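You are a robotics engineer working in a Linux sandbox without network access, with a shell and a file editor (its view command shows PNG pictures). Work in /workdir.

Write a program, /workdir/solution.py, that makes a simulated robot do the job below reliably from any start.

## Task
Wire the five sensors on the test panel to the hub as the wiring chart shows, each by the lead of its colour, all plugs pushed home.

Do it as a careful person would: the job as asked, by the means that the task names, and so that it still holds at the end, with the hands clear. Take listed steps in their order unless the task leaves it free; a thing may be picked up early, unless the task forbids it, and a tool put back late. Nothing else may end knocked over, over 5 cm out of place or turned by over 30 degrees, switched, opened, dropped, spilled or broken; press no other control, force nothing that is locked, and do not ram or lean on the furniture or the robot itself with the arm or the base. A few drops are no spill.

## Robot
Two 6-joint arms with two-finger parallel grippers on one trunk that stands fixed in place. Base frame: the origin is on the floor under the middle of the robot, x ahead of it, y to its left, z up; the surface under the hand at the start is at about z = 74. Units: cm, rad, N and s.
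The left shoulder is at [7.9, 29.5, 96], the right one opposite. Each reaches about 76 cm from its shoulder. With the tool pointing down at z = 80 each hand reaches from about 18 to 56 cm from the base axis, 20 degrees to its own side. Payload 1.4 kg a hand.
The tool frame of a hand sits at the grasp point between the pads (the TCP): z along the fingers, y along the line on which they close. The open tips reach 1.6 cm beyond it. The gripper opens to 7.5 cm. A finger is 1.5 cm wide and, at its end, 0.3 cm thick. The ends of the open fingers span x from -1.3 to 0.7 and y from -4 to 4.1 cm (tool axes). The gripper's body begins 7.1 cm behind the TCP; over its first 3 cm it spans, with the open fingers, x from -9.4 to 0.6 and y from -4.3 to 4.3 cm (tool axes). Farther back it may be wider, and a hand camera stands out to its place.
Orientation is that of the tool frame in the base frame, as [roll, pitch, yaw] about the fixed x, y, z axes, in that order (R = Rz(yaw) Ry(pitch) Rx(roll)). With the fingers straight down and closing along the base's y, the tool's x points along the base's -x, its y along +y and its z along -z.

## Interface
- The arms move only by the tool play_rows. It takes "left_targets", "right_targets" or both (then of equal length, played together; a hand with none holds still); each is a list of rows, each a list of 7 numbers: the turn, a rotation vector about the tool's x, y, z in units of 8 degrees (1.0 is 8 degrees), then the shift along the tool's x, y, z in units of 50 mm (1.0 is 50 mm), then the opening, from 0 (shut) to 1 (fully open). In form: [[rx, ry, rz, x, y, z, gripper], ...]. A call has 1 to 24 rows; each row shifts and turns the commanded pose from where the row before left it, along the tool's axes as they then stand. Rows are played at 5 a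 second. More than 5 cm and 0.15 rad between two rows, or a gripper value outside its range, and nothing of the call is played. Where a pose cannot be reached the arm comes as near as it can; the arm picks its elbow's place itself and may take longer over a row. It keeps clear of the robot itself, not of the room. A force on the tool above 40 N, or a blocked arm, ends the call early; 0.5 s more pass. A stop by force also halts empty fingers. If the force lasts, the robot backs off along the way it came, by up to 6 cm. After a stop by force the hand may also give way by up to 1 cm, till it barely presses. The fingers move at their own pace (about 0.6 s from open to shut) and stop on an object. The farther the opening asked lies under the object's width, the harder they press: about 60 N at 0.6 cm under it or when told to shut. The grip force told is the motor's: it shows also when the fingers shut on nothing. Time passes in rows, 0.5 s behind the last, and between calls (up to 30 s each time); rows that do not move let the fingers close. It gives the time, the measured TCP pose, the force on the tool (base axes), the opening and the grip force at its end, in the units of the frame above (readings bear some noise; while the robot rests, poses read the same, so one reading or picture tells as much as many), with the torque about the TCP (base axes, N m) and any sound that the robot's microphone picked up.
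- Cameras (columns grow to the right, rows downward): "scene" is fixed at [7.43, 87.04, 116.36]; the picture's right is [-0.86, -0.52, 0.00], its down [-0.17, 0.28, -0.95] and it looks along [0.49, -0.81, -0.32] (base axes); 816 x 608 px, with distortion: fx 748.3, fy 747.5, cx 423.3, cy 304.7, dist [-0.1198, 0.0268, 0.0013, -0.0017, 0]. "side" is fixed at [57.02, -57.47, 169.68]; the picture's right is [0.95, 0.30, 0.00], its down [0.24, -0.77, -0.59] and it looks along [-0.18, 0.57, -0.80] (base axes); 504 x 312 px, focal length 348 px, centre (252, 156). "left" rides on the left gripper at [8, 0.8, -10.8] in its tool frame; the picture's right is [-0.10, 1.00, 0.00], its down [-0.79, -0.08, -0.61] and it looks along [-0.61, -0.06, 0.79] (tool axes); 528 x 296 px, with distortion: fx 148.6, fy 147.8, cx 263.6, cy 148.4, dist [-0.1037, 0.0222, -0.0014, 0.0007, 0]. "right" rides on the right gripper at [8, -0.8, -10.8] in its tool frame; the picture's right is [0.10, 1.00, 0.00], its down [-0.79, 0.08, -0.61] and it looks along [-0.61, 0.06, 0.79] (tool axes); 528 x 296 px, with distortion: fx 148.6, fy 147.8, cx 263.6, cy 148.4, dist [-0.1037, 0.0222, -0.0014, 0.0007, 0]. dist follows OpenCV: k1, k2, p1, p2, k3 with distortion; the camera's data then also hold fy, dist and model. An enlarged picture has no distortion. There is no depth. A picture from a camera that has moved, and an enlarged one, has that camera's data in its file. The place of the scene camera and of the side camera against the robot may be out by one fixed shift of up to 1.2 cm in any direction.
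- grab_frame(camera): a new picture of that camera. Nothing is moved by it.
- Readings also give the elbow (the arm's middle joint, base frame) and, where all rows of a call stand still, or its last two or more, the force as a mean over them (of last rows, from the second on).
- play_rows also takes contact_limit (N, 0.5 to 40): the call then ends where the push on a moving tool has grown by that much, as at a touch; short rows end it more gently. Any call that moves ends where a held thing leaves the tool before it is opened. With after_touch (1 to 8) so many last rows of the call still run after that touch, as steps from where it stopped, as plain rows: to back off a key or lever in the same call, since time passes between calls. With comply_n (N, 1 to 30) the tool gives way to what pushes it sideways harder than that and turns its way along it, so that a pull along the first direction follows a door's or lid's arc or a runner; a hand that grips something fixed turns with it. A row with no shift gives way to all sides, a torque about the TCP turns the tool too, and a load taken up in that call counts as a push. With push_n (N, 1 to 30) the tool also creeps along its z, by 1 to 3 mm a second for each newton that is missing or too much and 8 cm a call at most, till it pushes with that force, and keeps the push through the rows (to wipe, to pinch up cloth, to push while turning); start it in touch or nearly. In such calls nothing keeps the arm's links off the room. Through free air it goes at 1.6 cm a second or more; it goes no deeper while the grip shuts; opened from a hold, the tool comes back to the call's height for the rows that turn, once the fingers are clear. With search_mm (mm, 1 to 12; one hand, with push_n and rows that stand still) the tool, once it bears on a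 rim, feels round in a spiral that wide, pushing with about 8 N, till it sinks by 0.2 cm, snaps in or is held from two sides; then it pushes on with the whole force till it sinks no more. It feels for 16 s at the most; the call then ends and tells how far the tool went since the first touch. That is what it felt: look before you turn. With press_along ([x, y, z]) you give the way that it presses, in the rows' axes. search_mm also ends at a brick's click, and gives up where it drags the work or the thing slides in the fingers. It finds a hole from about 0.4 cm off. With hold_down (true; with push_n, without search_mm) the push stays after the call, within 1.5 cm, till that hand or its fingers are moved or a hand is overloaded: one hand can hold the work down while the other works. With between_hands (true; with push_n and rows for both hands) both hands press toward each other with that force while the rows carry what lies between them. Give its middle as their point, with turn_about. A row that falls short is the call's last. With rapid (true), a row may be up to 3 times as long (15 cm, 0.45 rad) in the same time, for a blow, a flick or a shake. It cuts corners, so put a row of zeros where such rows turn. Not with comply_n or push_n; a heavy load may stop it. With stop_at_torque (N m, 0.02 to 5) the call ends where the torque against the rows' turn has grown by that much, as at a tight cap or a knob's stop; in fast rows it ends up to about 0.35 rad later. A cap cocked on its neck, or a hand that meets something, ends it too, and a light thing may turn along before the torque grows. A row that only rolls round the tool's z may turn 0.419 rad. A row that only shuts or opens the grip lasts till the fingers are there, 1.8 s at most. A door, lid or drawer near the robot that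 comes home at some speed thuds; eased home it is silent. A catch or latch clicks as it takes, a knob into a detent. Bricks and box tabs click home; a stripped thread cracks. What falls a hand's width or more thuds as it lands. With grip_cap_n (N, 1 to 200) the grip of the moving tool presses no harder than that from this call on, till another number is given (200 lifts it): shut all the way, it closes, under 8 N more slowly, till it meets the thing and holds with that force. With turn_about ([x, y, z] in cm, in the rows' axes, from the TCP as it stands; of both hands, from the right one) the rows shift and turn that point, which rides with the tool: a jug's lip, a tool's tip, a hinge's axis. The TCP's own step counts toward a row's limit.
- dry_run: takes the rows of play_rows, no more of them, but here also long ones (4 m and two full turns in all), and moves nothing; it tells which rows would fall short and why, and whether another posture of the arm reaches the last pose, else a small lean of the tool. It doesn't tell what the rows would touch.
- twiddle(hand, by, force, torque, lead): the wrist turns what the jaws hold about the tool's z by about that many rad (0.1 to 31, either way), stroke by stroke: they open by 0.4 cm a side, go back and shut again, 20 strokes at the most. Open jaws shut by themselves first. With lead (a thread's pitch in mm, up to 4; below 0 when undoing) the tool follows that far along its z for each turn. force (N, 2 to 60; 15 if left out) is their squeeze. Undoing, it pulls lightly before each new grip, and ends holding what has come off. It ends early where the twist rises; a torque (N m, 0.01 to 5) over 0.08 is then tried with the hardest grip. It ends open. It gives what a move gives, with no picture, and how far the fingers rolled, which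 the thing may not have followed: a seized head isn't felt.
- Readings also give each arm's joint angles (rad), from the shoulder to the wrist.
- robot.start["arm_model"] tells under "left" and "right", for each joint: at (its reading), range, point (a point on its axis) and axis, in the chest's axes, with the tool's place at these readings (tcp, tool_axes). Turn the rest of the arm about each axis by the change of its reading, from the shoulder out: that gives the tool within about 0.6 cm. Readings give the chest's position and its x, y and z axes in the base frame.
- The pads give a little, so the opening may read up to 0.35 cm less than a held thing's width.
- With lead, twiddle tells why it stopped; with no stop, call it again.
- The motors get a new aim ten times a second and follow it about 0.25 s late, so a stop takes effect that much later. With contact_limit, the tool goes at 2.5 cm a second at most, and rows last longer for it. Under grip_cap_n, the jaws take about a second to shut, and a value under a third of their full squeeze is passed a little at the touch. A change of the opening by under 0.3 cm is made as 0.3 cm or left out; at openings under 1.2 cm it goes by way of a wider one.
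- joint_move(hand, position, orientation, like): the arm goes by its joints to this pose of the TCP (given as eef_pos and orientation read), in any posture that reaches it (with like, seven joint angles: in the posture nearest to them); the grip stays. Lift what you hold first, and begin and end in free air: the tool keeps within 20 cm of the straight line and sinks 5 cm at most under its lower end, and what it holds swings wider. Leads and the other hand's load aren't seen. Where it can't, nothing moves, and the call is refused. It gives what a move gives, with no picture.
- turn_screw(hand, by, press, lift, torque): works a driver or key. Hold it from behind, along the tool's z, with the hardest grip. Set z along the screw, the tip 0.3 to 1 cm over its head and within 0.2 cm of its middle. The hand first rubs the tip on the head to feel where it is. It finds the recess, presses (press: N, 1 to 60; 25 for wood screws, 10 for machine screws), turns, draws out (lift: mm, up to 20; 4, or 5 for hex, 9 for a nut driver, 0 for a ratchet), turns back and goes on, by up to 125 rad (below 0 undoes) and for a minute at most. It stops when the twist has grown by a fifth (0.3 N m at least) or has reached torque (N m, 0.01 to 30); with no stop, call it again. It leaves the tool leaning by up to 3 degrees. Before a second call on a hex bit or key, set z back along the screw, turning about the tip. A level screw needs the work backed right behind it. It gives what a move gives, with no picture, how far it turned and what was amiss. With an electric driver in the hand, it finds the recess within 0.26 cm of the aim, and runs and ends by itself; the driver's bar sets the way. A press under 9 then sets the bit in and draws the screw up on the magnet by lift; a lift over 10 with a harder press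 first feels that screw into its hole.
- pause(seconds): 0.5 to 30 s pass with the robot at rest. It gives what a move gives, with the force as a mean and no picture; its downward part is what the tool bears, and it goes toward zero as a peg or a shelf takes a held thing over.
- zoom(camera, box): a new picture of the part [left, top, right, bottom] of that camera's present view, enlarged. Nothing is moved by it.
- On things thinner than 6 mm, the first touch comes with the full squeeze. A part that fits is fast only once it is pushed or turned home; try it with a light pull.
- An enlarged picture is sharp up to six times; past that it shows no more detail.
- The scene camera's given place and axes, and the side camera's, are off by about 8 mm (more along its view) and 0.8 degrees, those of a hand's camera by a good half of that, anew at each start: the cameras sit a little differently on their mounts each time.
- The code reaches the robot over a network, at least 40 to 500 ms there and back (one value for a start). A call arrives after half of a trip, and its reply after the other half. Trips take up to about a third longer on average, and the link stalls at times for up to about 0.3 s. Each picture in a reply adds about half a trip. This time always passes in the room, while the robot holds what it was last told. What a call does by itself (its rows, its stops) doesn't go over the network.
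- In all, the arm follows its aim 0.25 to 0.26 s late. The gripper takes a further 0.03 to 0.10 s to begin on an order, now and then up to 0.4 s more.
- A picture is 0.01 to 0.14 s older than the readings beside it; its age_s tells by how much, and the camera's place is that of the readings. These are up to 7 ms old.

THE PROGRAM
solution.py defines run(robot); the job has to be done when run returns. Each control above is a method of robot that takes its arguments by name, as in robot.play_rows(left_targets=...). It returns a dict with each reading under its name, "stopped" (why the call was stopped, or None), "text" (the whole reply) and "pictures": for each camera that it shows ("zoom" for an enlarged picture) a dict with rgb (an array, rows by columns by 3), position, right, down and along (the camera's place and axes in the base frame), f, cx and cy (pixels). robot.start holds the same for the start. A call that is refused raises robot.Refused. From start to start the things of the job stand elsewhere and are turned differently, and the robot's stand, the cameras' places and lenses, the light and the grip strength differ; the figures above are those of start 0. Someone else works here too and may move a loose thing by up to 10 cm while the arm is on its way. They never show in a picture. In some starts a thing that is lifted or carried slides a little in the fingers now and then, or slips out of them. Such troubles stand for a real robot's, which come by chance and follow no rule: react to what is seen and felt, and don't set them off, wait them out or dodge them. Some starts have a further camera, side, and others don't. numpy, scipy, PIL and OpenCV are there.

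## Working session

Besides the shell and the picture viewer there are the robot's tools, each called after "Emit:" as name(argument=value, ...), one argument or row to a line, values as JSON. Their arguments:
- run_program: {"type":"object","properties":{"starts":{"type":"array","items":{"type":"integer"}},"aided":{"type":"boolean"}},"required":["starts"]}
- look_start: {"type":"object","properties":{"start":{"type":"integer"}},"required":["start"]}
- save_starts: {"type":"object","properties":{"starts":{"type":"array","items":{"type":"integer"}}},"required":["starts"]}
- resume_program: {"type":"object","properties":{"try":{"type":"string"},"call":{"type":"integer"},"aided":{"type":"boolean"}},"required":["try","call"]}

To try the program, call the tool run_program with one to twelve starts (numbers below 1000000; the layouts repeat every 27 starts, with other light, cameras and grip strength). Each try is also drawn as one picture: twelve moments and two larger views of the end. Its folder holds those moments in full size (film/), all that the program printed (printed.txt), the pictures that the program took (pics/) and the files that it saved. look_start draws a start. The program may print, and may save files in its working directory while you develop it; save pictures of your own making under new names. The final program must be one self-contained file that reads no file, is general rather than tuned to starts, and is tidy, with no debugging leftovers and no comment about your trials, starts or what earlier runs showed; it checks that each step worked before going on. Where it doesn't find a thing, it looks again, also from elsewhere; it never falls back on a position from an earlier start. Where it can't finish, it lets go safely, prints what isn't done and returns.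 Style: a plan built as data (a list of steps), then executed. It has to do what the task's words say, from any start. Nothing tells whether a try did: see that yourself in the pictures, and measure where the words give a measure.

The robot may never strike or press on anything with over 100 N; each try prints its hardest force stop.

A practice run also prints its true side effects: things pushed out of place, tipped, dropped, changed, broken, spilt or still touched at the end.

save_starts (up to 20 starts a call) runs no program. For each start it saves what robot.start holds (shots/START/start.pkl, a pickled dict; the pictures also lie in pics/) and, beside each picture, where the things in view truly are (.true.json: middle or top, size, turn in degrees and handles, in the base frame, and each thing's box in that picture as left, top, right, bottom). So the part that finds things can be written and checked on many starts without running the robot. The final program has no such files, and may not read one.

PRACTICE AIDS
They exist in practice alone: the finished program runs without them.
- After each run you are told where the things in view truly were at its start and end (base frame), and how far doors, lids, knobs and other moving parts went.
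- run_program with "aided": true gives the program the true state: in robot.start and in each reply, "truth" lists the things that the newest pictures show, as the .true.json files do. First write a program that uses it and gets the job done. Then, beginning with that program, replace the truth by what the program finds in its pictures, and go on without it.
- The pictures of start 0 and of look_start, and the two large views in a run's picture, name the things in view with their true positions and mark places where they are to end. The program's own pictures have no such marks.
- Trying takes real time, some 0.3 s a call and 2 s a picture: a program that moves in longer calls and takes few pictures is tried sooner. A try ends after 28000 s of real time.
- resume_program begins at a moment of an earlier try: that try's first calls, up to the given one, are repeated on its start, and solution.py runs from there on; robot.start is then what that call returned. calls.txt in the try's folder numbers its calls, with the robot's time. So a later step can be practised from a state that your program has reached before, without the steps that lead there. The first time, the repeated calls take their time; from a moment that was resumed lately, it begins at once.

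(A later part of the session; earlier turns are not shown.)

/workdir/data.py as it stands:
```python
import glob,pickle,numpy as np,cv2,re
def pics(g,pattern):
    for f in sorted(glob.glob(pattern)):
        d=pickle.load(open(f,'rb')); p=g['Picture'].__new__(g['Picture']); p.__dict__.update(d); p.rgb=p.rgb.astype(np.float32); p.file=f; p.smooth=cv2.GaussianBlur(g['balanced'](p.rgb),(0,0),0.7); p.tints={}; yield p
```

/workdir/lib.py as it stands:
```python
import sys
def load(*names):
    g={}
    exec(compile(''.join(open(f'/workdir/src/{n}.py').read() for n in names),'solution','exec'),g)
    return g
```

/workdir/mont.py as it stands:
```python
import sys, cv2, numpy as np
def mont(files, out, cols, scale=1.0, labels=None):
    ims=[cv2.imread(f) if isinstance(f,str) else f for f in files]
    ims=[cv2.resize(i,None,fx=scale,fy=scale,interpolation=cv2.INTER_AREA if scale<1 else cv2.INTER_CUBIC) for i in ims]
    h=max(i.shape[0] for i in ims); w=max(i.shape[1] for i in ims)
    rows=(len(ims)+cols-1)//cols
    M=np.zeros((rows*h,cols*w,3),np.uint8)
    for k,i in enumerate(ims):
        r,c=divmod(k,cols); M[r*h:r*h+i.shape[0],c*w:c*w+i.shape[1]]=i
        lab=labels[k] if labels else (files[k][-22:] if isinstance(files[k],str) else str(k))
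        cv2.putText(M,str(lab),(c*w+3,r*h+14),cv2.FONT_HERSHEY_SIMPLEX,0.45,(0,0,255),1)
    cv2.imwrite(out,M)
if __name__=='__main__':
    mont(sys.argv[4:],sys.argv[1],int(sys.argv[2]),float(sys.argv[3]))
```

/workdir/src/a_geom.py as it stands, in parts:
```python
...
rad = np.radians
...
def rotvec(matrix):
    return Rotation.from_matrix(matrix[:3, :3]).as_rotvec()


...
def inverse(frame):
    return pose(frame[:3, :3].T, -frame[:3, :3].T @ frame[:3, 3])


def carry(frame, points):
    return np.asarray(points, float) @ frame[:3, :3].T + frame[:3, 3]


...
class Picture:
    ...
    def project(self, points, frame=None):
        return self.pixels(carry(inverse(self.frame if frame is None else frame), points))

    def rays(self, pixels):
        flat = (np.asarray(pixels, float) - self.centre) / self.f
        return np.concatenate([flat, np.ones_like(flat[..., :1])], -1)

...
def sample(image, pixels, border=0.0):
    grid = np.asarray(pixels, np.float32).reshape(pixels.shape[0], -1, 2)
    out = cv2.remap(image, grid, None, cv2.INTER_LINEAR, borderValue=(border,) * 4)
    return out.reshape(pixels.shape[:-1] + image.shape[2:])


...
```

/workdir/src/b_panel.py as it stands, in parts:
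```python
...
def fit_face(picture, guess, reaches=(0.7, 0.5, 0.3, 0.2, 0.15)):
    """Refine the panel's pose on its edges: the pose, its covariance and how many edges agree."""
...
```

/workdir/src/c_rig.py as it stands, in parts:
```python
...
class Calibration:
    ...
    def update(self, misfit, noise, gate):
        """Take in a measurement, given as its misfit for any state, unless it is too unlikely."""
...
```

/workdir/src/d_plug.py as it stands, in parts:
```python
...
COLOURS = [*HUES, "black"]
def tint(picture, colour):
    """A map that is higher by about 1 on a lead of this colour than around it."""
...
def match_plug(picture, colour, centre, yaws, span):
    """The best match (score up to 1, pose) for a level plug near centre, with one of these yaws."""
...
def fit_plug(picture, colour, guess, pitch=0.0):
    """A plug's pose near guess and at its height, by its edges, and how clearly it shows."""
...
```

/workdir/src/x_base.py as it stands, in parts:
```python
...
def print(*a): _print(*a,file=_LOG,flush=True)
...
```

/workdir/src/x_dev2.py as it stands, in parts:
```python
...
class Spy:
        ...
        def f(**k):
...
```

Emit:
run_program(
  starts=[1,2],
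  aided=true,
)

```text
start 1: the program ran to its end; ended at 1547 s after 1221 calls; force stops 0; side effects: none; picture: runs/015_start1/film.png
truly, at the start (base frame, cm): yellow lead middle [36.5, -4.3, 74.3]; yellow plug middle [47.0, -2.7, 74.7], turned -97.0 degrees; yellow plug middle [46.4, -8.3, 74.7], turned -97.0 degrees; orange lead middle [41.2, -35.9, 74.3]; orange plug middle [51.6, -33.3, 74.7], turned -91.0 degrees; orange plug middle [51.5, -38.9, 74.7], turned -91.0 degrees; green lead middle [34.9, 25.4, 74.3]; green plug middle [45.5, 26.7, 74.7], turned -98.0 degrees; green plug middle [44.7, 21.1, 74.7], turned -98.0 degrees; purple lead middle [36.2, 9.4, 74.3]; purple plug middle [46.7, 7.6, 74.7], turned -115.0 degrees; purple plug middle [44.4, 2.5, 74.7], turned -115.0 degrees; black lead middle [29.7, -19.6, 74.3]; black plug middle [37.4, -12.2, 74.7], turned -61.0 degrees; black plug middle [40.1, -17.1, 74.7], turned -61.0 degrees
truly, at the end (base frame, cm): yellow lead middle [36.8, 6.1, 76.8]; yellow plug middle [47.6, 1.3, 78.0], turned -91.0 degrees; yellow plug middle [41.4, 15.0, 74.9], turned -57.0 degrees; orange lead middle [39.2, 1.7, 75.6]; orange plug middle [46.0, 8.2, 74.8], turned -130.0 degrees; orange plug middle [47.5, -10.0, 78.0], turned -93.0 degrees; green lead middle [40.0, -5.0, 77.6]; green plug middle [47.6, -15.5, 78.0], turned -91.0 degrees; green plug middle [47.6, 5.1, 78.0], turned -90.0 degrees; purple lead middle [39.5, -11.6, 76.8]; purple plug middle [47.6, -20.5, 78.0], turned -90.0 degrees; purple plug middle [47.6, -2.5, 78.0], turned -90.0 degrees; black lead middle [38.7, -16.0, 76.3]; black plug middle [47.6, -6.3, 78.0], turned -90.0 degrees; black plug middle [47.6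, -25.5, 78.0], turned -91.0 degrees
plug_in yellow A - the fingers stopped 0.9 cm short of the yellow plug
plug_in yellow A - the yellow plug did not snap into A
plug_in yellow A - the yellow plug did not snap into A
plug_in yellow A - the yellow plug did not snap into A
plug_in yellow A - the yellow plug did not snap into A
plug_in yellow A - the yellow plug did not snap into A
plug_in yellow A - the yellow plug did not snap into A
plug_in yellow A - the yellow plug did not snap into A
plug_in yellow A - the yellow plug did not snap into A
plug_in yellow A - the yellow plug did not snap into A
plug_in yellow A - the yellow plug did not snap into A
plug_in yellow A - the yellow plug did not snap into A
plug_in yellow A - the yellow plug did not snap into A
plug_in yellow A - the yellow plug did not snap into A
plug_in yellow A - the yellow plug did not snap into A
plug_in yellow A - the yellow plug did not snap into A
plug_in yellow A - the yellow plug did not snap into A
plug_in yellow A - the yellow plug did not snap into A
Not done: the yellow lead is not plugged into A.

start 2: the program ran to its end; ended at 724 s after 476 calls; force stops 0; side effects: none; picture: runs/015_start2/film.png
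truly, at the start (base frame, cm): yellow lead middle [35.7, 4.5, 74.3]; yellow plug middle [46.3, 3.4, 74.7], turned -111.0 degrees; yellow plug middle [44.3, -1.9, 74.7], turned -111.0 degrees; orange lead middle [39.5, -32.7, 74.3]; orange plug middle [49.9, -30.2, 74.7], turned -92.0 degrees; orange plug middle [49.8, -35.8, 74.7], turned -92.0 degrees; green lead middle [38.5, 37.5, 74.3]; green plug middle [48.9, 35.0, 74.7], turned -118.0 degrees; green plug middle [46.2, 30.1, 74.7], turned -118.0 degrees; purple lead middle [32.8, 20.9, 74.3]; purple plug middle [43.0, 17.9, 74.7], turned -121.0 degrees; purple plug middle [40.1, 13.1, 74.7], turned -121.0 degrees; black lead middle [27.4, -13.6, 74.3]; black plug middle [35.8, -7.1, 74.7], turned -68.0 degrees; black plug middle [38.0, -12.3, 74.7], turned -68.0 degrees; wiring chart middle [68.4, 11.2, 87.3], turned -91.0 degrees
truly, at the end (base frame, cm): yellow lead middle [37.9, 13.2, 76.7]; yellow plug middle [47.6, 20.5, 78.0], turned -90.0 degrees; yellow plug middle [47.6, 6.3, 78.0], turned -90.0 degrees; orange lead middle [39.0, 5.0, 76.5]; orange plug middle [47.6, 15.5, 78.0], turned -90.0 degrees; orange plug middle [47.6, -5.1, 78.0], turned -90.0 degrees; green lead middle [39.7, -0.1, 77.5]; green plug middle [47.6, -10.5, 78.0], turned -90.0 degrees; green plug middle [47.6, 10.1, 78.0], turned -90.0 degrees; purple lead middle [39.5, -6.6, 76.8]; purple plug middle [47.6, -15.5, 78.0], turned -91.0 degrees; purple plug middle [47.6, 2.5, 78.0], turned -90.0 degrees; black lead middle [38.6, -11.0, 76.5]; black plug middle [47.6, -1.3, 78.0], turned -90.0 degrees; black plug middle [47.5, -20.5, 78.0], turned -91.0 degrees
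plug_in black 4 - the black plug did not snap into 4
```

```bash
cd /workdir; grep -v "^  \[" runs/015_start1/out.txt | cut -c1-170 | head -150 | grep -v "held"
```

```text
== calibrate left 0 call 0 real 0
== calibrate right 0 call 16 real 25
== read_chart 0 call 32 real 49
== find_leads 0 call 36 real 56
   saw 17 yellow [([-3.6, -5.8, 0.8], -6)]
   saw 17 green [([-5.3, 23.8, 0.8], -8)]
   saw 17 purple [([-3.1, 10.4, 0.8], -24), ([-5.5, 5.4, 0.8], -24)]
   saw 17 black [([-12.3, -10.3, 0.8], 30), ([-9.6, -15.2, 0.8], 30)]
   saw 25 yellow [([-3.1, 0.4, 0.8], -7)]
   saw 25 green [([-4.4, 29.5, 0.8], -9), ([-5.3, 24.0, 0.8], -8)]
   saw 29 orange [([1.4, -36.4, 0.8], 0), ([1.4, -30.8, 0.8], 0)]
PLAN {'yellow': ('A', '2'), 'orange': ('B', '5'), 'green': ('C', '1'), 'purple': ('D', '3'), 'black': ('P', '4')} [('move_lead', 'yellow', 36.0), ('plug_in', 'black', 'P'
== move_lead yellow 36.0 0 call 57 real 84
   saw 32 yellow [([-3.5, -5.8, 0.8], -6), ([-2.9, -0.2, 0.8], -7)]
   placed 35 yellow [0.   0.04 0.  ] pitch 0 clear 0.63
   took left [0] [ 0.22  0.   -0.1 ] pitch 0
   put ([-8.0, 38.5, 0.8], 0)
   saw 36 yellow [([-17.6, 34.2, 0.8], -110), ([-8.1, 38.6, 0.8], -11)]
   truth [([-17.7, 32.8, -3.0], 159.0), ([-6.7, 38.0, -3.0], -102.0)]
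== plug_in black P 0 call 78 real 173
   saw 39 black [([-12.6, -10.4, 0.8], 29), ([-9.8, -15.2, 0.8], 30)]
   placed 42 black [0.19 0.   0.  ] pitch 0 clear 0.49
   took right [0] [ 0.05  0.   -0.02] pitch 0
   NO SIGHT 45
   NO SIGHT 46
   NO SIGHT 47
   lined True 0.05 [-1.78 -0.01  0.  ]
   truth [([-10.8, -9.7, -3.0], -35.0), ([-1.0, -23.0, 0.3], -90.0)]
== plug_in black 4 0 call 104 real 239
   saw 48 black [([-11.8, -10.5, 0.8], 55)]
   placed 50 black [ 0.13 -0.08  0.  ] pitch 0 clear 0.55
   took right [0] [ 0.12  0.   -0.19] pitch 0
   lined True 0.05 [-1.77  0.01  0.13]
   truth [([-1.0, -3.9, 0.3], -90.0), ([-1.1, -23.1, 0.3], -90.0)]
== plug_in purple 3 0 call 124 real 307
   saw 54 purple [([-2.9, 10.6, 0.8], -32), ([-5.4, 5.7, 0.8], -32)]
   placed 57 purple [-0.12 -0.16  0.  ] pitch 0 clear 0.66
   took left [0] [ 0.    0.   -0.07] pitch 0
   lined True 0.05 [-1.76 -0.07  0.13]
   truth [([-2.1, 9.2, -3.0], -76.0), ([-0.9, -0.1, 0.3], -90.0)]
== plug_in purple D 0 call 148 real 376
   saw 62 purple [([-3.5, 9.2, 0.8], 12)]
   placed 64 purple [ 0.19 -0.08  0.  ] pitch 0 clear 0.67
   took right [0] [-0.1   0.   -0.19] pitch -0
   lined True 0.05 [-1.77  0.04  0.03]
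   truth [([-1.0, -18.1, 0.3], -90.0), ([-0.9, -0.1, 0.3], -90.0)]
== move_lead orange 6.0 0 call 169 real 446
   saw 68 orange [([1.4, -36.3, 0.8], 0), ([1.4, -30.8, 0.8], 0)]
   placed 71 orange [ 0.   -0.16  0.  ] pitch 0 clear 0.65
   took right [0] [0.11 0.   0.02] pitch 0
   put ([-8.0, 6.0, 0.8], 0)
   saw 72 orange [([-12.5, 14.1, 0.8], 31), ([-7.9, 5.8, 0.8], 12)]
   truth [([-11.4, 14.6, -3.0], -58.0), ([-6.6, 6.0, -3.0], -78.0)]
== plug_in orange 5 0 call 191 real 520
   saw 75 orange [([-12.5, 14.2, 0.8], 32), ([-7.9, 5.9, 0.8], 12)]
   placed 78 orange [0.19 0.   0.  ] pitch 0 clear 0.66
   took right [0] [-0.14  0.   -0.24] pitch -0
   lined True 0.05 [-1.78 -0.13  0.02]
   truth [([-11.9, 10.1, -3.0], -24.0), ([-0.8, -7.7, 0.3], -90.0)]
== plug_in orange B 0 call 217 real 579
   saw 83 orange [([-12.7, 9.3, 0.8], 66)]
   placed 85 orange [0.44 0.32 0.  ] pitch 0 clear 0.68
   took right [0] [ 0.05  0.   -0.36] pitch 0
   lined True 0.05 [-1.76  0.06  0.11]
   truth [([-0.8, 12.9, 0.4], -89.0), ([-0.8, -7.7, 0.4], -90.0)]
== plug_in green 1 0 call 241 real 636
   saw 90 green [([-3.5, 29.9, 0.8], -45), ([-6.1, 25.6, 0.8], -45)]
   placed 93 green [-0.25 -0.04  0.  ] pitch 0 clear 0.62
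   took left [0] [ 0.01  0.   -0.01] pitch -0
   lined True 0.05 [-1.79 -0.04  0.11]
   truth [([-5.0, 22.9, -2.8], -48.0), ([-0.8, 7.5, 0.4], -90.0)]
== plug_in green C 0 call 263 real 692
   saw 97 green [([-6.3, 22.4, 0.8], 42)]
   placed 99 green [0.06 0.16 0.  ] pitch 0 clear 0.64
   took right [0] [ 0.    0.   -0.19] pitch 0
   lined True 0.05 [-1.73 -0.04  0.15]
   truth [([-0.9, -13.1, 0.4], -90.0), ([-0.8, 7.5, 0.4], -90.0)]
== plug_in yellow 2 0 call 286 real 759
   saw 104 yellow [([-17.5, 34.0, 0.8], -110), ([-8.0, 38.5, 0.8], -12)]
   placed 107 yellow [ 0.06 -0.28  0.  ] pitch 0 clear 0.65
   took left [1] [-0.11  0.   -0.12] pitch -0
   put ([-14.0, 33.0, 0.8], 0)
   saw 108 yellow [([-15.2, 37.3, 0.8], 39), ([-13.9, 33.1, 0.8], 1)]
   placed 111 yellow [0.   0.08 0.  ] pitch 0 clear 0.63
   took left [0] [ 0.11  0.   -0.2 ] pitch 0
   lined True 0.05 [-1.77  0.07  0.15]
   truth [([-0.8, 3.7, 0.3], -90.0), ([-13.8, 12.2, -2.7], 26.0)]
== plug_in yellow A 0 call 330 real 867
   saw 115 yellow [([-13.8, 11.5, 0.8], 112)]
   placed 117 yellow [0.81 0.48 0.  ] pitch 0 clear 0.62
   took right [0] [ 0.03  0.   -0.32] pitch 0
   put ([-14.0, 18.0, 0.8], 0)
   saw 118 yellow [([-10.2, 10.7, 0.8], 101)]
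   placed 120 yellow [0.17 0.81 0.93] pitch -11 clear 0.38
!! FAILED the fingers stopped 0.9 cm short of the yellow plug
== plug_in yellow A 1 call 357 real 952
   saw 121 yellow [([-10.2, 10.7, 0.8], 98)]
   placed 123 yellow [-0.22  0.82  1.  ] pitch -3 clear 0.39
   took right [0] [-0.38  0.   -0.68] pitch -4
   put ([-11.0, 18.0, 0.8], 0)
   saw 124 yellow [([-8.6, 11.4, 0.8], 69)]
   placed 126 yellow [-0.04  0.64  0.85] pitch -14 clear 0.42
   took right [0] [-0.59  0.   -0.67] pitch -15
   put ([-8.0, 18.0, 0.8], 0)
   saw 127 yellow [([-7.8, 12.1, 0.8], 52)]
   placed 129 yellow [0.44 0.28 0.  ] pitch 0 clear 0.37
   took left [0] [-0.12  0.   -0.09] pitch -0
   NO SIGHT 130
   lined True 0.05 [-1.68 -0.13  0.06]
```

View /workdir/runs/015_start2/film.png

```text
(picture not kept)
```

```bash
cd /workdir; cat > show.py <<'E'
import sys,glob
from mont import mont
run,scale,cols=sys.argv[1],float(sys.argv[2]),int(sys.argv[3]); fs=[]
for a in sys.argv[4:]:
    if '/' in a: run2,a=a.split('/'); d=glob.glob(f'runs/*{run2}')[-1]
    else: d=f'runs/{run}'
    fs+=sorted(glob.glob(f'{d}/p{int(a):03d}_*.png') if a.isdigit() else glob.glob(f'{d}/{a}*.png'))[:1]
import cv2
ims=[cv2.imread(f) for f in fs]; ims=[cv2.resize(i,(528,int(i.shape[0]*528/i.shape[1])))[:296] for i in ims]
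mont(ims,'tmp/a.png',cols,scale,[f[9:-4] for f in fs])
E
python3 show.py 015_start1 0.8 3 36 104 108 115 117 118 121 127 131; grep -v "^  \[" runs/015_start2/out.txt | cut -c1-170 | sed -n '/plug_in black 4 0/,/plug_in purple 3/p'; grep -h "put\|truth" runs/015_start2/out.txt | cut -c1-120; tail -12 runs/015_start2/out.txt | cut -c1-100 | grep -v "^  \["
```

```text
== plug_in black 4 0 call 113 real 294
   saw 51 black [([-12.9, -10.4, 0.8], 62)]
   placed 53 black [ 0.14 -0.21  0.  ] pitch 0 clear 0.54
   took right [0] [ 0.03  0.   -0.15] pitch -0
   held 54 [ 0.   -0.02 -0.58] 0.27
   held 55 [ 0.   -0.14 -0.23] 0.24
   held 56 [-0.04 -0.01 -0.28] 0.17
   lined True 0.05 [-1.76  0.01  0.16]
   held 57 [-0.22  0.07 -0.4 ] 0.28
   held 58 [-0.11  0.07 -0.03] 0.16
   held 59 [-0.19 -0.15 -0.68] 0.15
   held 60 [-0.26 -0.09 -0.68] 0.14
   held 61 [-0.3  -0.06 -0.65] 0.15
   lined True 0.25 [-1.69 -0.08  0.09]
   held 62 [ 0.04 -0.04  0.13] 0.35
   held 63 [ 0.07 -0.04 -0.03] 0.19
   held 64 [-0.11 -0.19 -0.65] 0.16
   held 65 [-0.07 -0.12 -0.45] 0.23
   lined True -0.15 [-1.81 -0.06 -0.25]
!! FAILED the black plug did not snap into 4
   put ([-8.0, -5.5, 0.8], 0)
== plug_in black 4 1 call 162 real 461
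   saw 66 black [([-7.7, -6.2, 0.8], 46)]
   placed 68 black [0.  0.2 0. ] pitch 0 clear 0.56
   took right [0] [ 0.08  0.   -0.17] pitch 0
   held 69 [ 0.22 -0.06  0.08] 0.31
   held 70 [ 0.19 -0.05  0.03] 0.26
   held 71 [ 0.15 -0.06  0.03] 0.24
   held 72 [ 0.07 -0.07  0.05] 0.26
   held 73 [ 0.   -0.13  0.03] 0.24
   lined True 0.05 [-1.68 -0.02  0.08]
   held 74 [-0.04 -0.01 -0.5 ] 0.31
   held 75 [ 0.11 -0.07  0.53] 0.19
   held 76 [ 0.15 -0.01  0.72] 0.13
   held 77 [ 0.15 -0.03  0.78] 0.13
   lined True 0.25 [-1.82  0.05  0.23]
   held 78 [ 0.    0.01 -0.12] 0.29
   held 79 [ 0.26 -0.07  0.55] 0.20
   held 80 [-0.15 -0.06 -0.58] 0.23
   lined True -0.15 [-1.76 -0.05 -0.15]
   truth [([-1.5, -4.4, 0.3], -90.0), ([-1.7, -23.6, 0.3], -91.0)]
== plug_in purple 3 0 call 206 real 577
   put ([-8.0, 46.0, 0.8], 1)
   truth [([-15.6, 58.3, -3.2], -31.0), ([-6.5, 45.0, -3.2], -82.0)]
   truth [([-12.7, -10.1, -3.1], -30.0), ([-1.9, -23.6, 0.2], -90.0)]
   put ([-8.0, -5.5, 0.8], 0)
   truth [([-1.5, -4.4, 0.3], -90.0), ([-1.7, -23.6, 0.3], -91.0)]
   truth [([-5.5, 13.6, -3.0], -52.0), ([-1.4, -0.6, 0.3], -90.0)]
   truth [([-1.5, -18.6, 0.3], -91.0), ([-1.4, -0.6, 0.3], -90.0)]
   put ([-11.0, 6.0, 0.8], 0)
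   truth [([-13.9, 12.6, -3.0], -70.0), ([-10.1, 5.6, -3.0], -78.0)]
   truth [([-13.3, 10.6, -3.0], -18.0), ([-1.4, -8.2, 0.3], -90.0)]
   put ([-11.0, 7.5, 0.8], 0)
   truth [([-1.1, 12.3, 0.3], -90.0), ([-1.4, -8.3, 0.3], -90.0)]
   truth [([-6.3, 23.3, -3.0], -44.0), ([-1.1, 6.9, 0.4], -91.0)]
   truth [([-1.3, -13.8, 0.3], -90.0), ([-1.1, 6.8, 0.3], -90.0)]
   truth [([-14.3, 21.8, -3.0], -12.0), ([-1.1, 3.0, 0.3], -90.0)]
   truth [([-0.8, 17.2, 0.3], -90.0), ([-1.1, 3.0, 0.3], -90.0)]
   depth 167 2 yellow -0.12
   depth 168 D purple -0.0
   depth 168 5 orange -0.13
   depth 168 C green -0.01
   NO SIGHT 169
   depth 169 P black 0.19
END calls 476 real 1255
```

View /workdir/tmp/a.png

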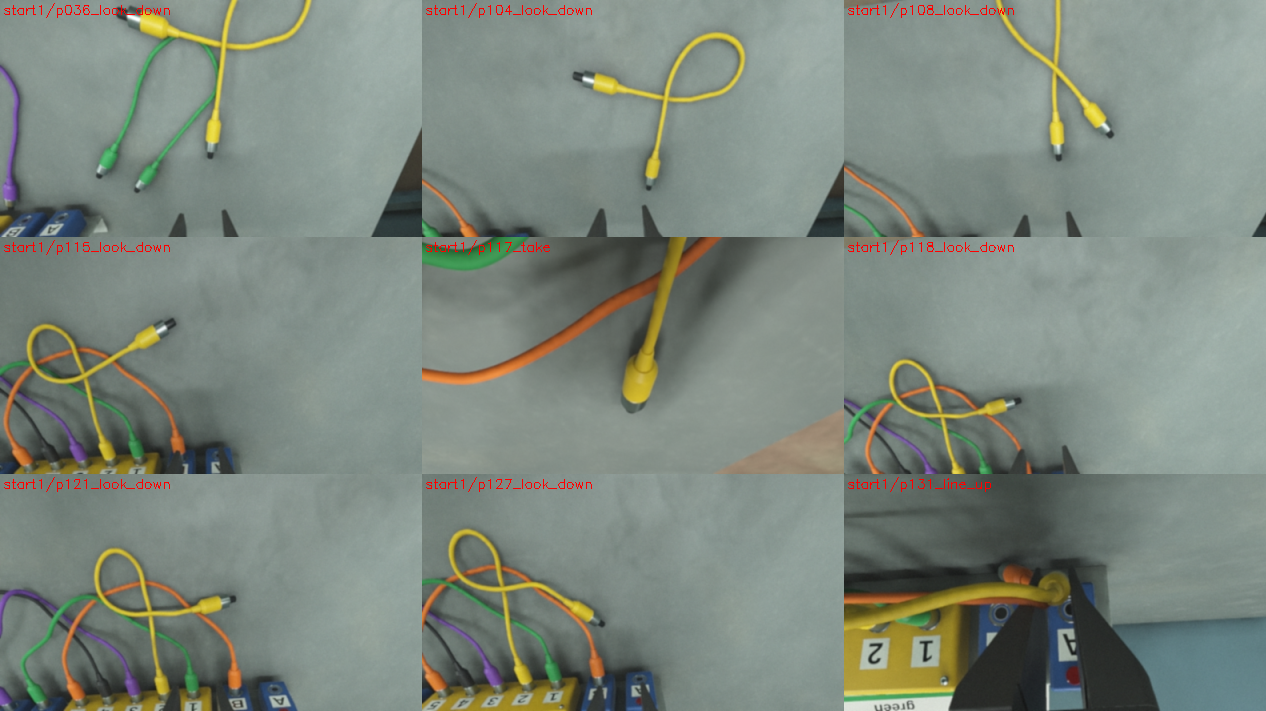

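```bash
cd /workdir; ls runs/015_start1/p1[3-9]*take.png runs/015_start1/p1[3-9]*look_down.png | head -8 | sed 's/.*\/p//; s/_.*//' | tr '\n' ' '; python3 show.py 015_start1 0.8 3 $(ls runs/015_start1/p1[3-9]*take.png runs/015_start1/p1[3-9]*look_down.png | head -4 | sed 's/.*\/p//; s/_.*//') 15_start2/54 15_start2/74; python3 - <<'E'
from lib import load
g=load('a_geom','b_panel','c_rig','d_plug'); globals().update(g)
from data import *
for p in pics(g,'runs/015_start[12]/p04[3-7]_line_up.pkl'):
    e=inverse(p.frame)@p.panel; s,n,k=fit_face(p,e); d=inverse(s)@e; print(p.file[9:],k,carry(d,[0,-23,0]).round(2),np.degrees(rotvec(d)).round(1))
E
```

```text
145 147 157 159 171 173 184 186 start1/p043_line_up.pkl 87 [ -0.05 -22.75   0.12] [ 0.3  0.8 -0. ]
start1/p044_line_up.pkl 77 [-1.100e-01 -2.309e+01 -1.000e-02] [ 0.1  0.2 -0.4]
start1/p045_line_up.pkl 65 [-2.000e-02 -2.302e+01  1.000e-02] [-0.1  0.  -0.3]
start1/p046_line_up.pkl 63 [ -0.04 -22.94   0.  ] [-0.   0.1 -0.3]
start1/p047_line_up.pkl 67 [-5.000e-02 -2.294e+01 -1.000e-02] [-0.   0.1 -0.2]
start2/p043_line_up.pkl 92 [-1.000e-02 -2.274e+01  6.000e-02] [0.2 0.1 0. ]
start2/p044_line_up.pkl 90 [ 2.000e-02 -2.298e+01  0.000e+00] [ 0.1 -0.1  0.2]
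start2/p045_line_up.pkl 68 [-9.000e-02 -2.306e+01  2.000e-02] [ 0.   0.  -0.4]
start2/p046_line_up.pkl 69 [ -0.16 -23.09   0.04] [-0.1  0.  -0.8]
start2/p047_line_up.pkl 70 [-2.000e-02 -2.305e+01  0.000e+00] [-0.   0.2 -0.3]
```

View /workdir/tmp/a.png

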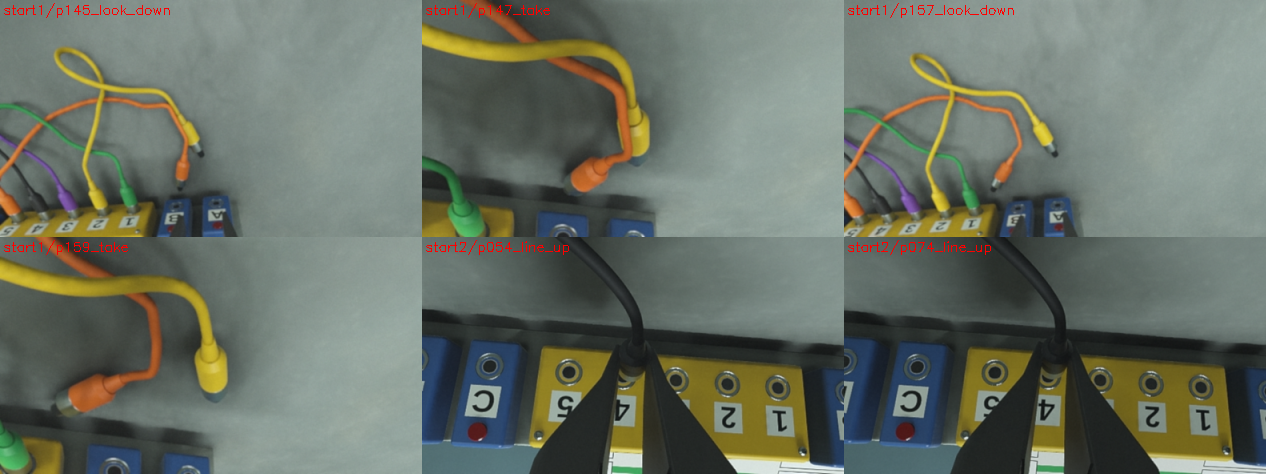

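```bash
cd /workdir; grep -A34 "saw 157" runs/015_start1/out.txt | cut -c1-200 | sed "s/\['stops so far: [0-9]*'\]//"; python3 show.py 015_start1 0.8 3 160 161 162
```

```text
   saw 157 yellow [([-7.7, 17.0, 0.8], 27)]
  [494 t=710.0 play_rows l n=11 ] [40.41, 14.0, 82.59] F=[0.2, -0.1, 0.1] gap=2.81  
   placed 159 yellow [ 0.13 -0.04  0.  ] pitch 0 clear 0.59
  [496 t=711.5 play_rows l n=3 ] [40.58, 13.99, 77.82] F=[-0.3, -1.1, 0.4] gap=2.81  
  [497 t=713.9 play_rows l n=10 {'contact_limit': 5}] [40.56, 14.0, 75.61] F=[-0.3, -0.8, 2.1] gap=2.81 stopped in row 9 (left hand): the force on the tool changed by as much as was asked; the command
  [498 t=715.3 play_rows l n=3 ] [40.57, 14.09, 75.61] F=[-0.11, -0.44, 2.19] gap=1.4  
  [499 t=716.7 play_rows l n=4 ] [40.23, 14.29, 78.24] F=[-1.2, 0.2, 0.0] gap=1.4  
   took left [0] [-0.04  0.   -0.17] pitch -0
  [500 t=719.1 play_rows l n=9 ] [41.92, 15.2, 82.71] F=[-0.1, -0.2, 0.5] gap=1.4  
  [501 t=720.3 play_rows l n=3 ] [42.27, 15.0, 79.34] F=[0.0, 0.6, 0.6] gap=1.4  
   held 160 [-0.19 -0.1   0.45] 0.66
  [503 t=721.7 play_rows l n=2 ] [43.06, 15.53, 78.42] F=[-1.2, 0.7, 0.8] gap=1.39  
   held 161 [-0.26 -0.09  0.05] 0.64
  [505 t=723.0 play_rows l n=2 ] [44.38, 15.24, 78.64] F=[-0.5, -0.7, 0.5] gap=1.39  
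   held 162 [-0.45 -0.06  0.08] 0.62
  [507 t=724.3 play_rows l n=2 ] [44.39, 15.26, 78.57] F=[0.9, -0.6, -0.6] gap=1.39  
   held 163 [-0.34 -0.07 -0.05] 0.63
   lined True 0.05 [-1.64 -0.04  0.08]
  [509 t=726.2 play_rows l n=5 ] [45.39, 15.33, 78.24] F=[-1.5, -0.3, 0.6] gap=1.39  
  [510 t=730.0 play_rows l n=16 ] [45.39, 15.34, 78.21] F=[-0.4, -0.3, 0.8] gap=1.39  
  [511 t=731.0 play_rows l n=2 ] [43.43, 15.36, 78.17] F=[0.4, -0.7, -0.4] gap=1.39  
  [512 t=732.2 play_rows l n=2 ] [42.15, 15.09, 78.9] F=[0.5, -0.2, -0.2] gap=1.39  
   NO SIGHT 164
   held 164 [-0.34 -0.06  0.03] 0.65
  [514 t=733.7 play_rows l n=2 ] [43.06, 15.23, 78.97] F=[-0.2, 0.4, 0.1] gap=1.39  
   held 165 [-0.3  -0.08 -0.05] 0.62
  [516 t=735.0 play_rows l n=2 ] [44.28, 15.31, 78.63] F=[0.1, 0.2, 0.8] gap=1.39  
   held 166 [-0.3  -0.08  0.  ] 0.63
   lined True 0.25 [-1.76  0.01  0.16]
  [518 t=737.0 play_rows l n=5 ] [45.41, 15.4, 78.34] F=[-2.2, 0.8, -0.4] gap=1.39  
  [519 t=739.7 play_rows l n=18 ] [44.22, 15.75, 78.04] F=[-1.4, 0.5, 1.0] gap=1.39 stopped in row 11 (left hand): the arm was blocked; the commanded pose is now the measured one ['stops so far: 4', '
  [520 t=740.7 play_rows l n=2 ] [44.76, 15.14, 78.83] F=[0.0, -0.1, -0.5] gap=1.39  
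  [521 t=741.7 play_rows l n=2 ] [42.24, 15.18, 78.45] F=[-0.1, 0.2, -0.6] gap=1.39  
   held 167 [-0.26 -0.09  0.  ] 0.66
  [523 t=743.0 play_rows l n=2 ] [43.03, 15.0, 78.67] F=[-1.2, 0.5, 0.1] gap=1.39  
```

View /workdir/tmp/a.png

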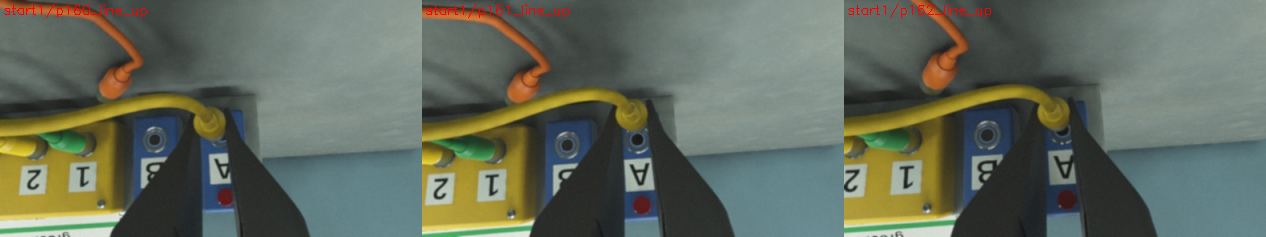

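```bash
cd /workdir; for r in 1 2; do grep -v "^  \[" runs/015_start$r/out.txt | awk '/== plug_in/{printf "\n%s %s: ",$3,$4} /   held/{gsub(/[\[\]]/," "); printf "%s(%s) ",$5,$6} /lined/{printf "| "}' | head -11 | cut -c1-150; done; echo; grep -h "F=" runs/015_start2/out.txt | grep -v "gap=[0-9.]*  *\(\['stops so far: [0-9]*'\]\)\?$" | sed 's/.*gap=[0-9.]* //' | cut -c1-110 | sed 's/row [0-9]*/row N/; s/far: [0-9]*//' | sort | uniq -c | sort -rn | head
```

```text
black P: 0.08(0.36) -0.08(0.32) 0.03(0.37) -0.05(0.46) 0.(0.47) | 
black 4: -0.43(0.24) -0.43(0.22) 0.23(0.22) | 
purple 3: 0.18(0.70) -0.03(0.70) 0.03(0.70) 0.03(0.70) | 
purple D: 0.18(0.72) 0.03(0.73) -0.03(0.75) | 
orange 5: 0.12(0.72) 0.08(0.72) -0.03(0.73) 0.05(0.73) | 
orange B: 0.18(0.68) 0.05(0.68) 0.03(0.68) 0.05(0.68) | 
green 1: 0.1(0.63) -0.03(0.64) 0.(0.66) | 
green C: 0.18(0.69) 0.(0.71) 0.(0.73) 0.03(0.73) | 
yellow 2: 0.2(0.70) 0.03(0.69) 0.03(0.69) | 
yellow A: 

black P: 0.05(0.38) 0.08(0.30) -0.2(0.35) -0.05(0.47) 0.08(0.47) | -0.33(0.34) 0.28(0.37) 0.05(0.47) | 
black 4: -0.58(0.27) -0.23(0.24) -0.28(0.17) | -0.4(0.28) -0.03(0.16) -0.68(0.15) -0.68(0.14) -0.65(0.15) | 0.13(0.35) -0.03(0.19) -0.65(0.16) -0.45(0
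black 4: 0.08(0.31) 0.03(0.26) 0.03(0.24) 0.05(0.26) 0.03(0.24) | -0.5(0.31) 0.53(0.19) 0.72(0.13) 0.78(0.13) | -0.12(0.29) 0.55(0.20) -0.58(0.23) | 
purple 3: 0.23(0.60) 0.03(0.60) 0.03(0.61) | 
purple D: 0.18(0.69) -0.08(0.70) 0.05(0.73) 0.03(0.74) -0.03(0.71) | 
orange 5: 0.12(0.65) 0.08(0.66) 0.03(0.66) 0.03(0.65) | 
orange B: 0.1(0.66) 0.15(0.67) -0.1(0.68) | 
green 1: 0.1(0.56) 0.(0.55) 0.(0.57) 0.03(0.59) -0.03(0.57) | 0.03(0.52) -0.03(0.50) -0.03(0.52) 0.03(0.57) | 
green C: 0.23(0.62) 0.03(0.61) -0.05(0.61) 0.03(0.62) | -0.03(0.61) 0.03(0.59) 0.(0.60) 0.03(0.62) -0.03(0.63) | 
yellow 2: 0.12(0.62) 0.05(0.63) 0.03(0.65) 0.(0.65) 0.(0.63) | -0.03(0.63) 0.03(0.63) 0.03(0.62) -0.05(0.62) | 

      9 stopped in row N (left hand): the force on the tool changed by as much as was asked; the commanded pose now li
      8  ['heard: snap', 'stops so ']
      7 stopped in row N (right hand): the force on the tool changed by as much as was asked; the commanded pose now l
      1 stopped in row N (right hand): the arm was blocked; the commanded pose is now the measured one ['heard: snap'
      1 stopped in row N (left hand): the arm was blocked; the commanded pose is now the measured one ['heard: snap',
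```

```bash
cd /workdir; cat > t_lined.py <<'E'
import re,glob,pickle,sys,numpy as np
for d in sys.argv[1:]:
    t=open(d+'/out.txt').read(); print(d); out=[]
    for m in re.finditer(r'   held (\d+) .*\n   lined (\w+) (\S+) (\[.*\])\n((?:  \[.*\n)+)',t):
        col,sock=re.findall(r'== plug_in (\w+) (\w)',t[:m.start()])[-1]
        p=pickle.load(open(glob.glob(f'{d}/p{int(m[1]):03d}_*.pkl')[0],'rb'))
        e=np.array(m[4].strip('[]').split(),float); ok='snap' in m[5]
        if p['truth']:
            T=min([x for x in p['truth'] if x['name']==col+' plug'],key=lambda x:np.linalg.norm(x['centre']-p['hand'][:3,3]))
            out.append(f"{col[:3]}{sock}{'+' if ok else '-'} est {e[2]:.2f} true {T['centre'][2]-78:.1f} y {(T['centre'][1]-dict(zip('AB12345CDP',(18,13,7.6,3.8,0,-3.8,-7.6,-13,-18,-23)))[sock])%5-2.5:.1f} tilt {T['tilt']} yaw {T['yaw']}")
        else: out.append(f"{col[:3]}{sock}{'+' if ok else '-'} {e[2]:.2f}")
    print('\n'.join(out[:18]))
E
python3 t_lined.py runs/015_start1 | head -10;  python3 t_lined.py runs/015_start2; grep -B1 -A3 "lined True 0.05" runs/015_start2/out.txt | sed -n '/green\|held 1[12]/,+4p' | cut -c1-130 | head -12
```

```text
runs/015_start1
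blaP+ est 0.00 true 0.0 y 0.0 tilt 91 yaw -90.0
bla4+ est 0.13 true 0.2 y 0.0 tilt 91 yaw -90.0
pur3+ est 0.13 true -0.1 y -0.1 tilt 90 yaw -91.0
purD+ est 0.03 true 0.0 y 0.1 tilt 90 yaw -90.0
ora5+ est 0.02 true -0.1 y -0.1 tilt 90 yaw -90.0
oraB+ est 0.11 true 0.1 y 0.1 tilt 91 yaw -90.0
gre1+ est 0.11 true 0.0 y -0.1 tilt 90 yaw -90.0
greC+ est 0.15 true 0.1 y 0.0 tilt 91 yaw -90.0
yel2+ est 0.15 true 0.0 y 0.0 tilt 90 yaw -89.0
runs/015_start2
blaP- est -0.06 true 0.0 y -0.1 tilt 90 yaw -90.0
blaP+ est 0.15 true 0.2 y 0.0 tilt 90 yaw -90.0
bla4- est 0.16 true 0.8 y 0.0 tilt 91 yaw -90.0
bla4- est 0.09 true 1.1 y -0.1 tilt 91 yaw -90.0
bla4- est -0.25 true 0.7 y -0.1 tilt 90 yaw -90.0
bla4- est 0.08 true 0.0 y -0.1 tilt 91 yaw -90.0
bla4- est 0.23 true 0.7 y 0.0 tilt 91 yaw -90.0
bla4+ est -0.15 true 0.4 y -0.1 tilt 91 yaw -90.0
pur3+ est 0.08 true -0.1 y -0.1 tilt 90 yaw -90.0
purD+ est -0.14 true -0.1 y -0.2 tilt 90 yaw -90.0
ora5+ est -0.03 true -0.2 y 0.1 tilt 90 yaw -90.0
oraB+ est 0.10 true 0.0 y 0.0 tilt 90 yaw -90.0
gre1- est -0.16 true -0.3 y 0.2 tilt 89 yaw -90.0
gre1+ est 0.31 true 0.1 y -0.1 tilt 90 yaw -91.0
greC- est 0.14 true 0.0 y -0.1 tilt 90 yaw -90.0
greC+ est 0.36 true 0.2 y -0.1 tilt 90 yaw -90.0
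yel2- est 0.05 true -0.1 y 0.0 tilt 90 yaw -90.0
yel2+ est 0.27 true 0.1 y 0.0 tilt 90 yaw -90.0
   held 110 [-0.41 -0.03  0.03] 0.65
   lined True 0.05 [-1.82 -0.   -0.03]
  [295 t=441.5 play_rows l n=5 ] [45.47, -5.4, 79.45] F=[-2.3, 0.6, 2.5] gap=1.38  ['stops so far: 1']
  [296 t=445.1 play_rows l n=14 ] [46.31, -5.49, 79.46] F=[0.0, -1.0, -0.6] gap=1.38  ['heard: snap', 'stops so far: 1']
  [297 t=446.4 play_rows l n=2 ] [46.28, -5.54, 79.43] F=[-0.4, 0.6, 0.23] gap=2.37  ['stops so far: 1']
   held 119 [-0.22 -0.03 -0.1 ] 0.68
   lined True 0.05 [-1.69 -0.01  0.1 ]
  [331 t=509.0 play_rows l n=5 ] [45.51, 15.41, 79.03] F=[-4.8, -0.1, 3.9] gap=1.4  ['stops so far: 1']
  [332 t=513.0 play_rows l n=16 ] [46.39, 15.38, 78.96] F=[0.1, 0.3, -0.2] gap=1.38  ['heard: snap', 'stops so far: 1']
  [333 t=514.4 play_rows l n=2 ] [46.36, 15.38, 79.0] F=[-0.64, 0.26, -0.13] gap=2.39  ['stops so far: 1']
```

```bash
cd /workdir; cat >> src/d_plug.py <<'E'


def free_opening(picture, colour, plug, along):
    """How wide the fingers can be, to come down at a place along a plug clear of all other leads; 0 if they cannot."""
    x, y = np.meshgrid(np.arange(-1.2, 1.9, 0.1) + along, np.arange(-30, 31) / 10)
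    pixels = picture.project(carry(plug, np.dstack([x, y, 0 * x])))
    seen = {other: sample(tint(picture, other), pixels) for other in COLOURS}
    seen["black"] = (seen["black"] - np.median(seen["black"][abs(y) > 1])) / 2.2
    foreign = np.max([seen[other] * ((abs(y) > 1) | (other not in (colour, "black"))) for other in COLOURS], 0)
    taken = ndimage.binary_opening(foreign > 0.5, np.ones((3, 3)))
    opening = min(2 * abs(y[taken]).min(initial=3) - 0.7, 3.0)
    return opening if opening > 2.0 else 0.0
E
cat > t_free.py <<'E'
from lib import load
g=load('a_geom','b_panel','c_rig','d_plug'); globals().update(g)
from data import *
from mont import mont
import sys
ims=[];lab=[];n=0
for p in pics(g,sys.argv[1]):
    mid=p.frame[:3,:3]@p.rays(np.array(p.rgb.shape[1::-1])/2); c0=p.frame[:3,3]+mid*(p.table+.76-p.frame[2,3])/mid[2]
    s,P,c=max(((*match_plug(p,c,c0,rad(np.arange(0,360,8.)),.5),c) for c in COLOURS),key=lambda r:r[0])
    if s<.6: continue
    P,cl=fit_plug(p,c,P); o=[free_opening(p,c,P,a) for a in (0,-3)]; n+=1
    if min(o)<3:
        u=p.project(P[:3,3]).astype(int); im=cv2.copyMakeBorder(p.rgb[...,::-1].astype(np.uint8),110,110,110,110,0)[u[1]:u[1]+220,u[0]:u[0]+220]; ims.append(im); lab.append('%s %.1f %.1f c%.2f'%(c[:3],*o,cl))
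print(n,len(ims)); mont(ims[:24],'tmp/a.png',8,.72,lab[:24])
E
python3 t_free.py 'runs/015_start*/p*sightings.pkl'
```

```text
93 9
```

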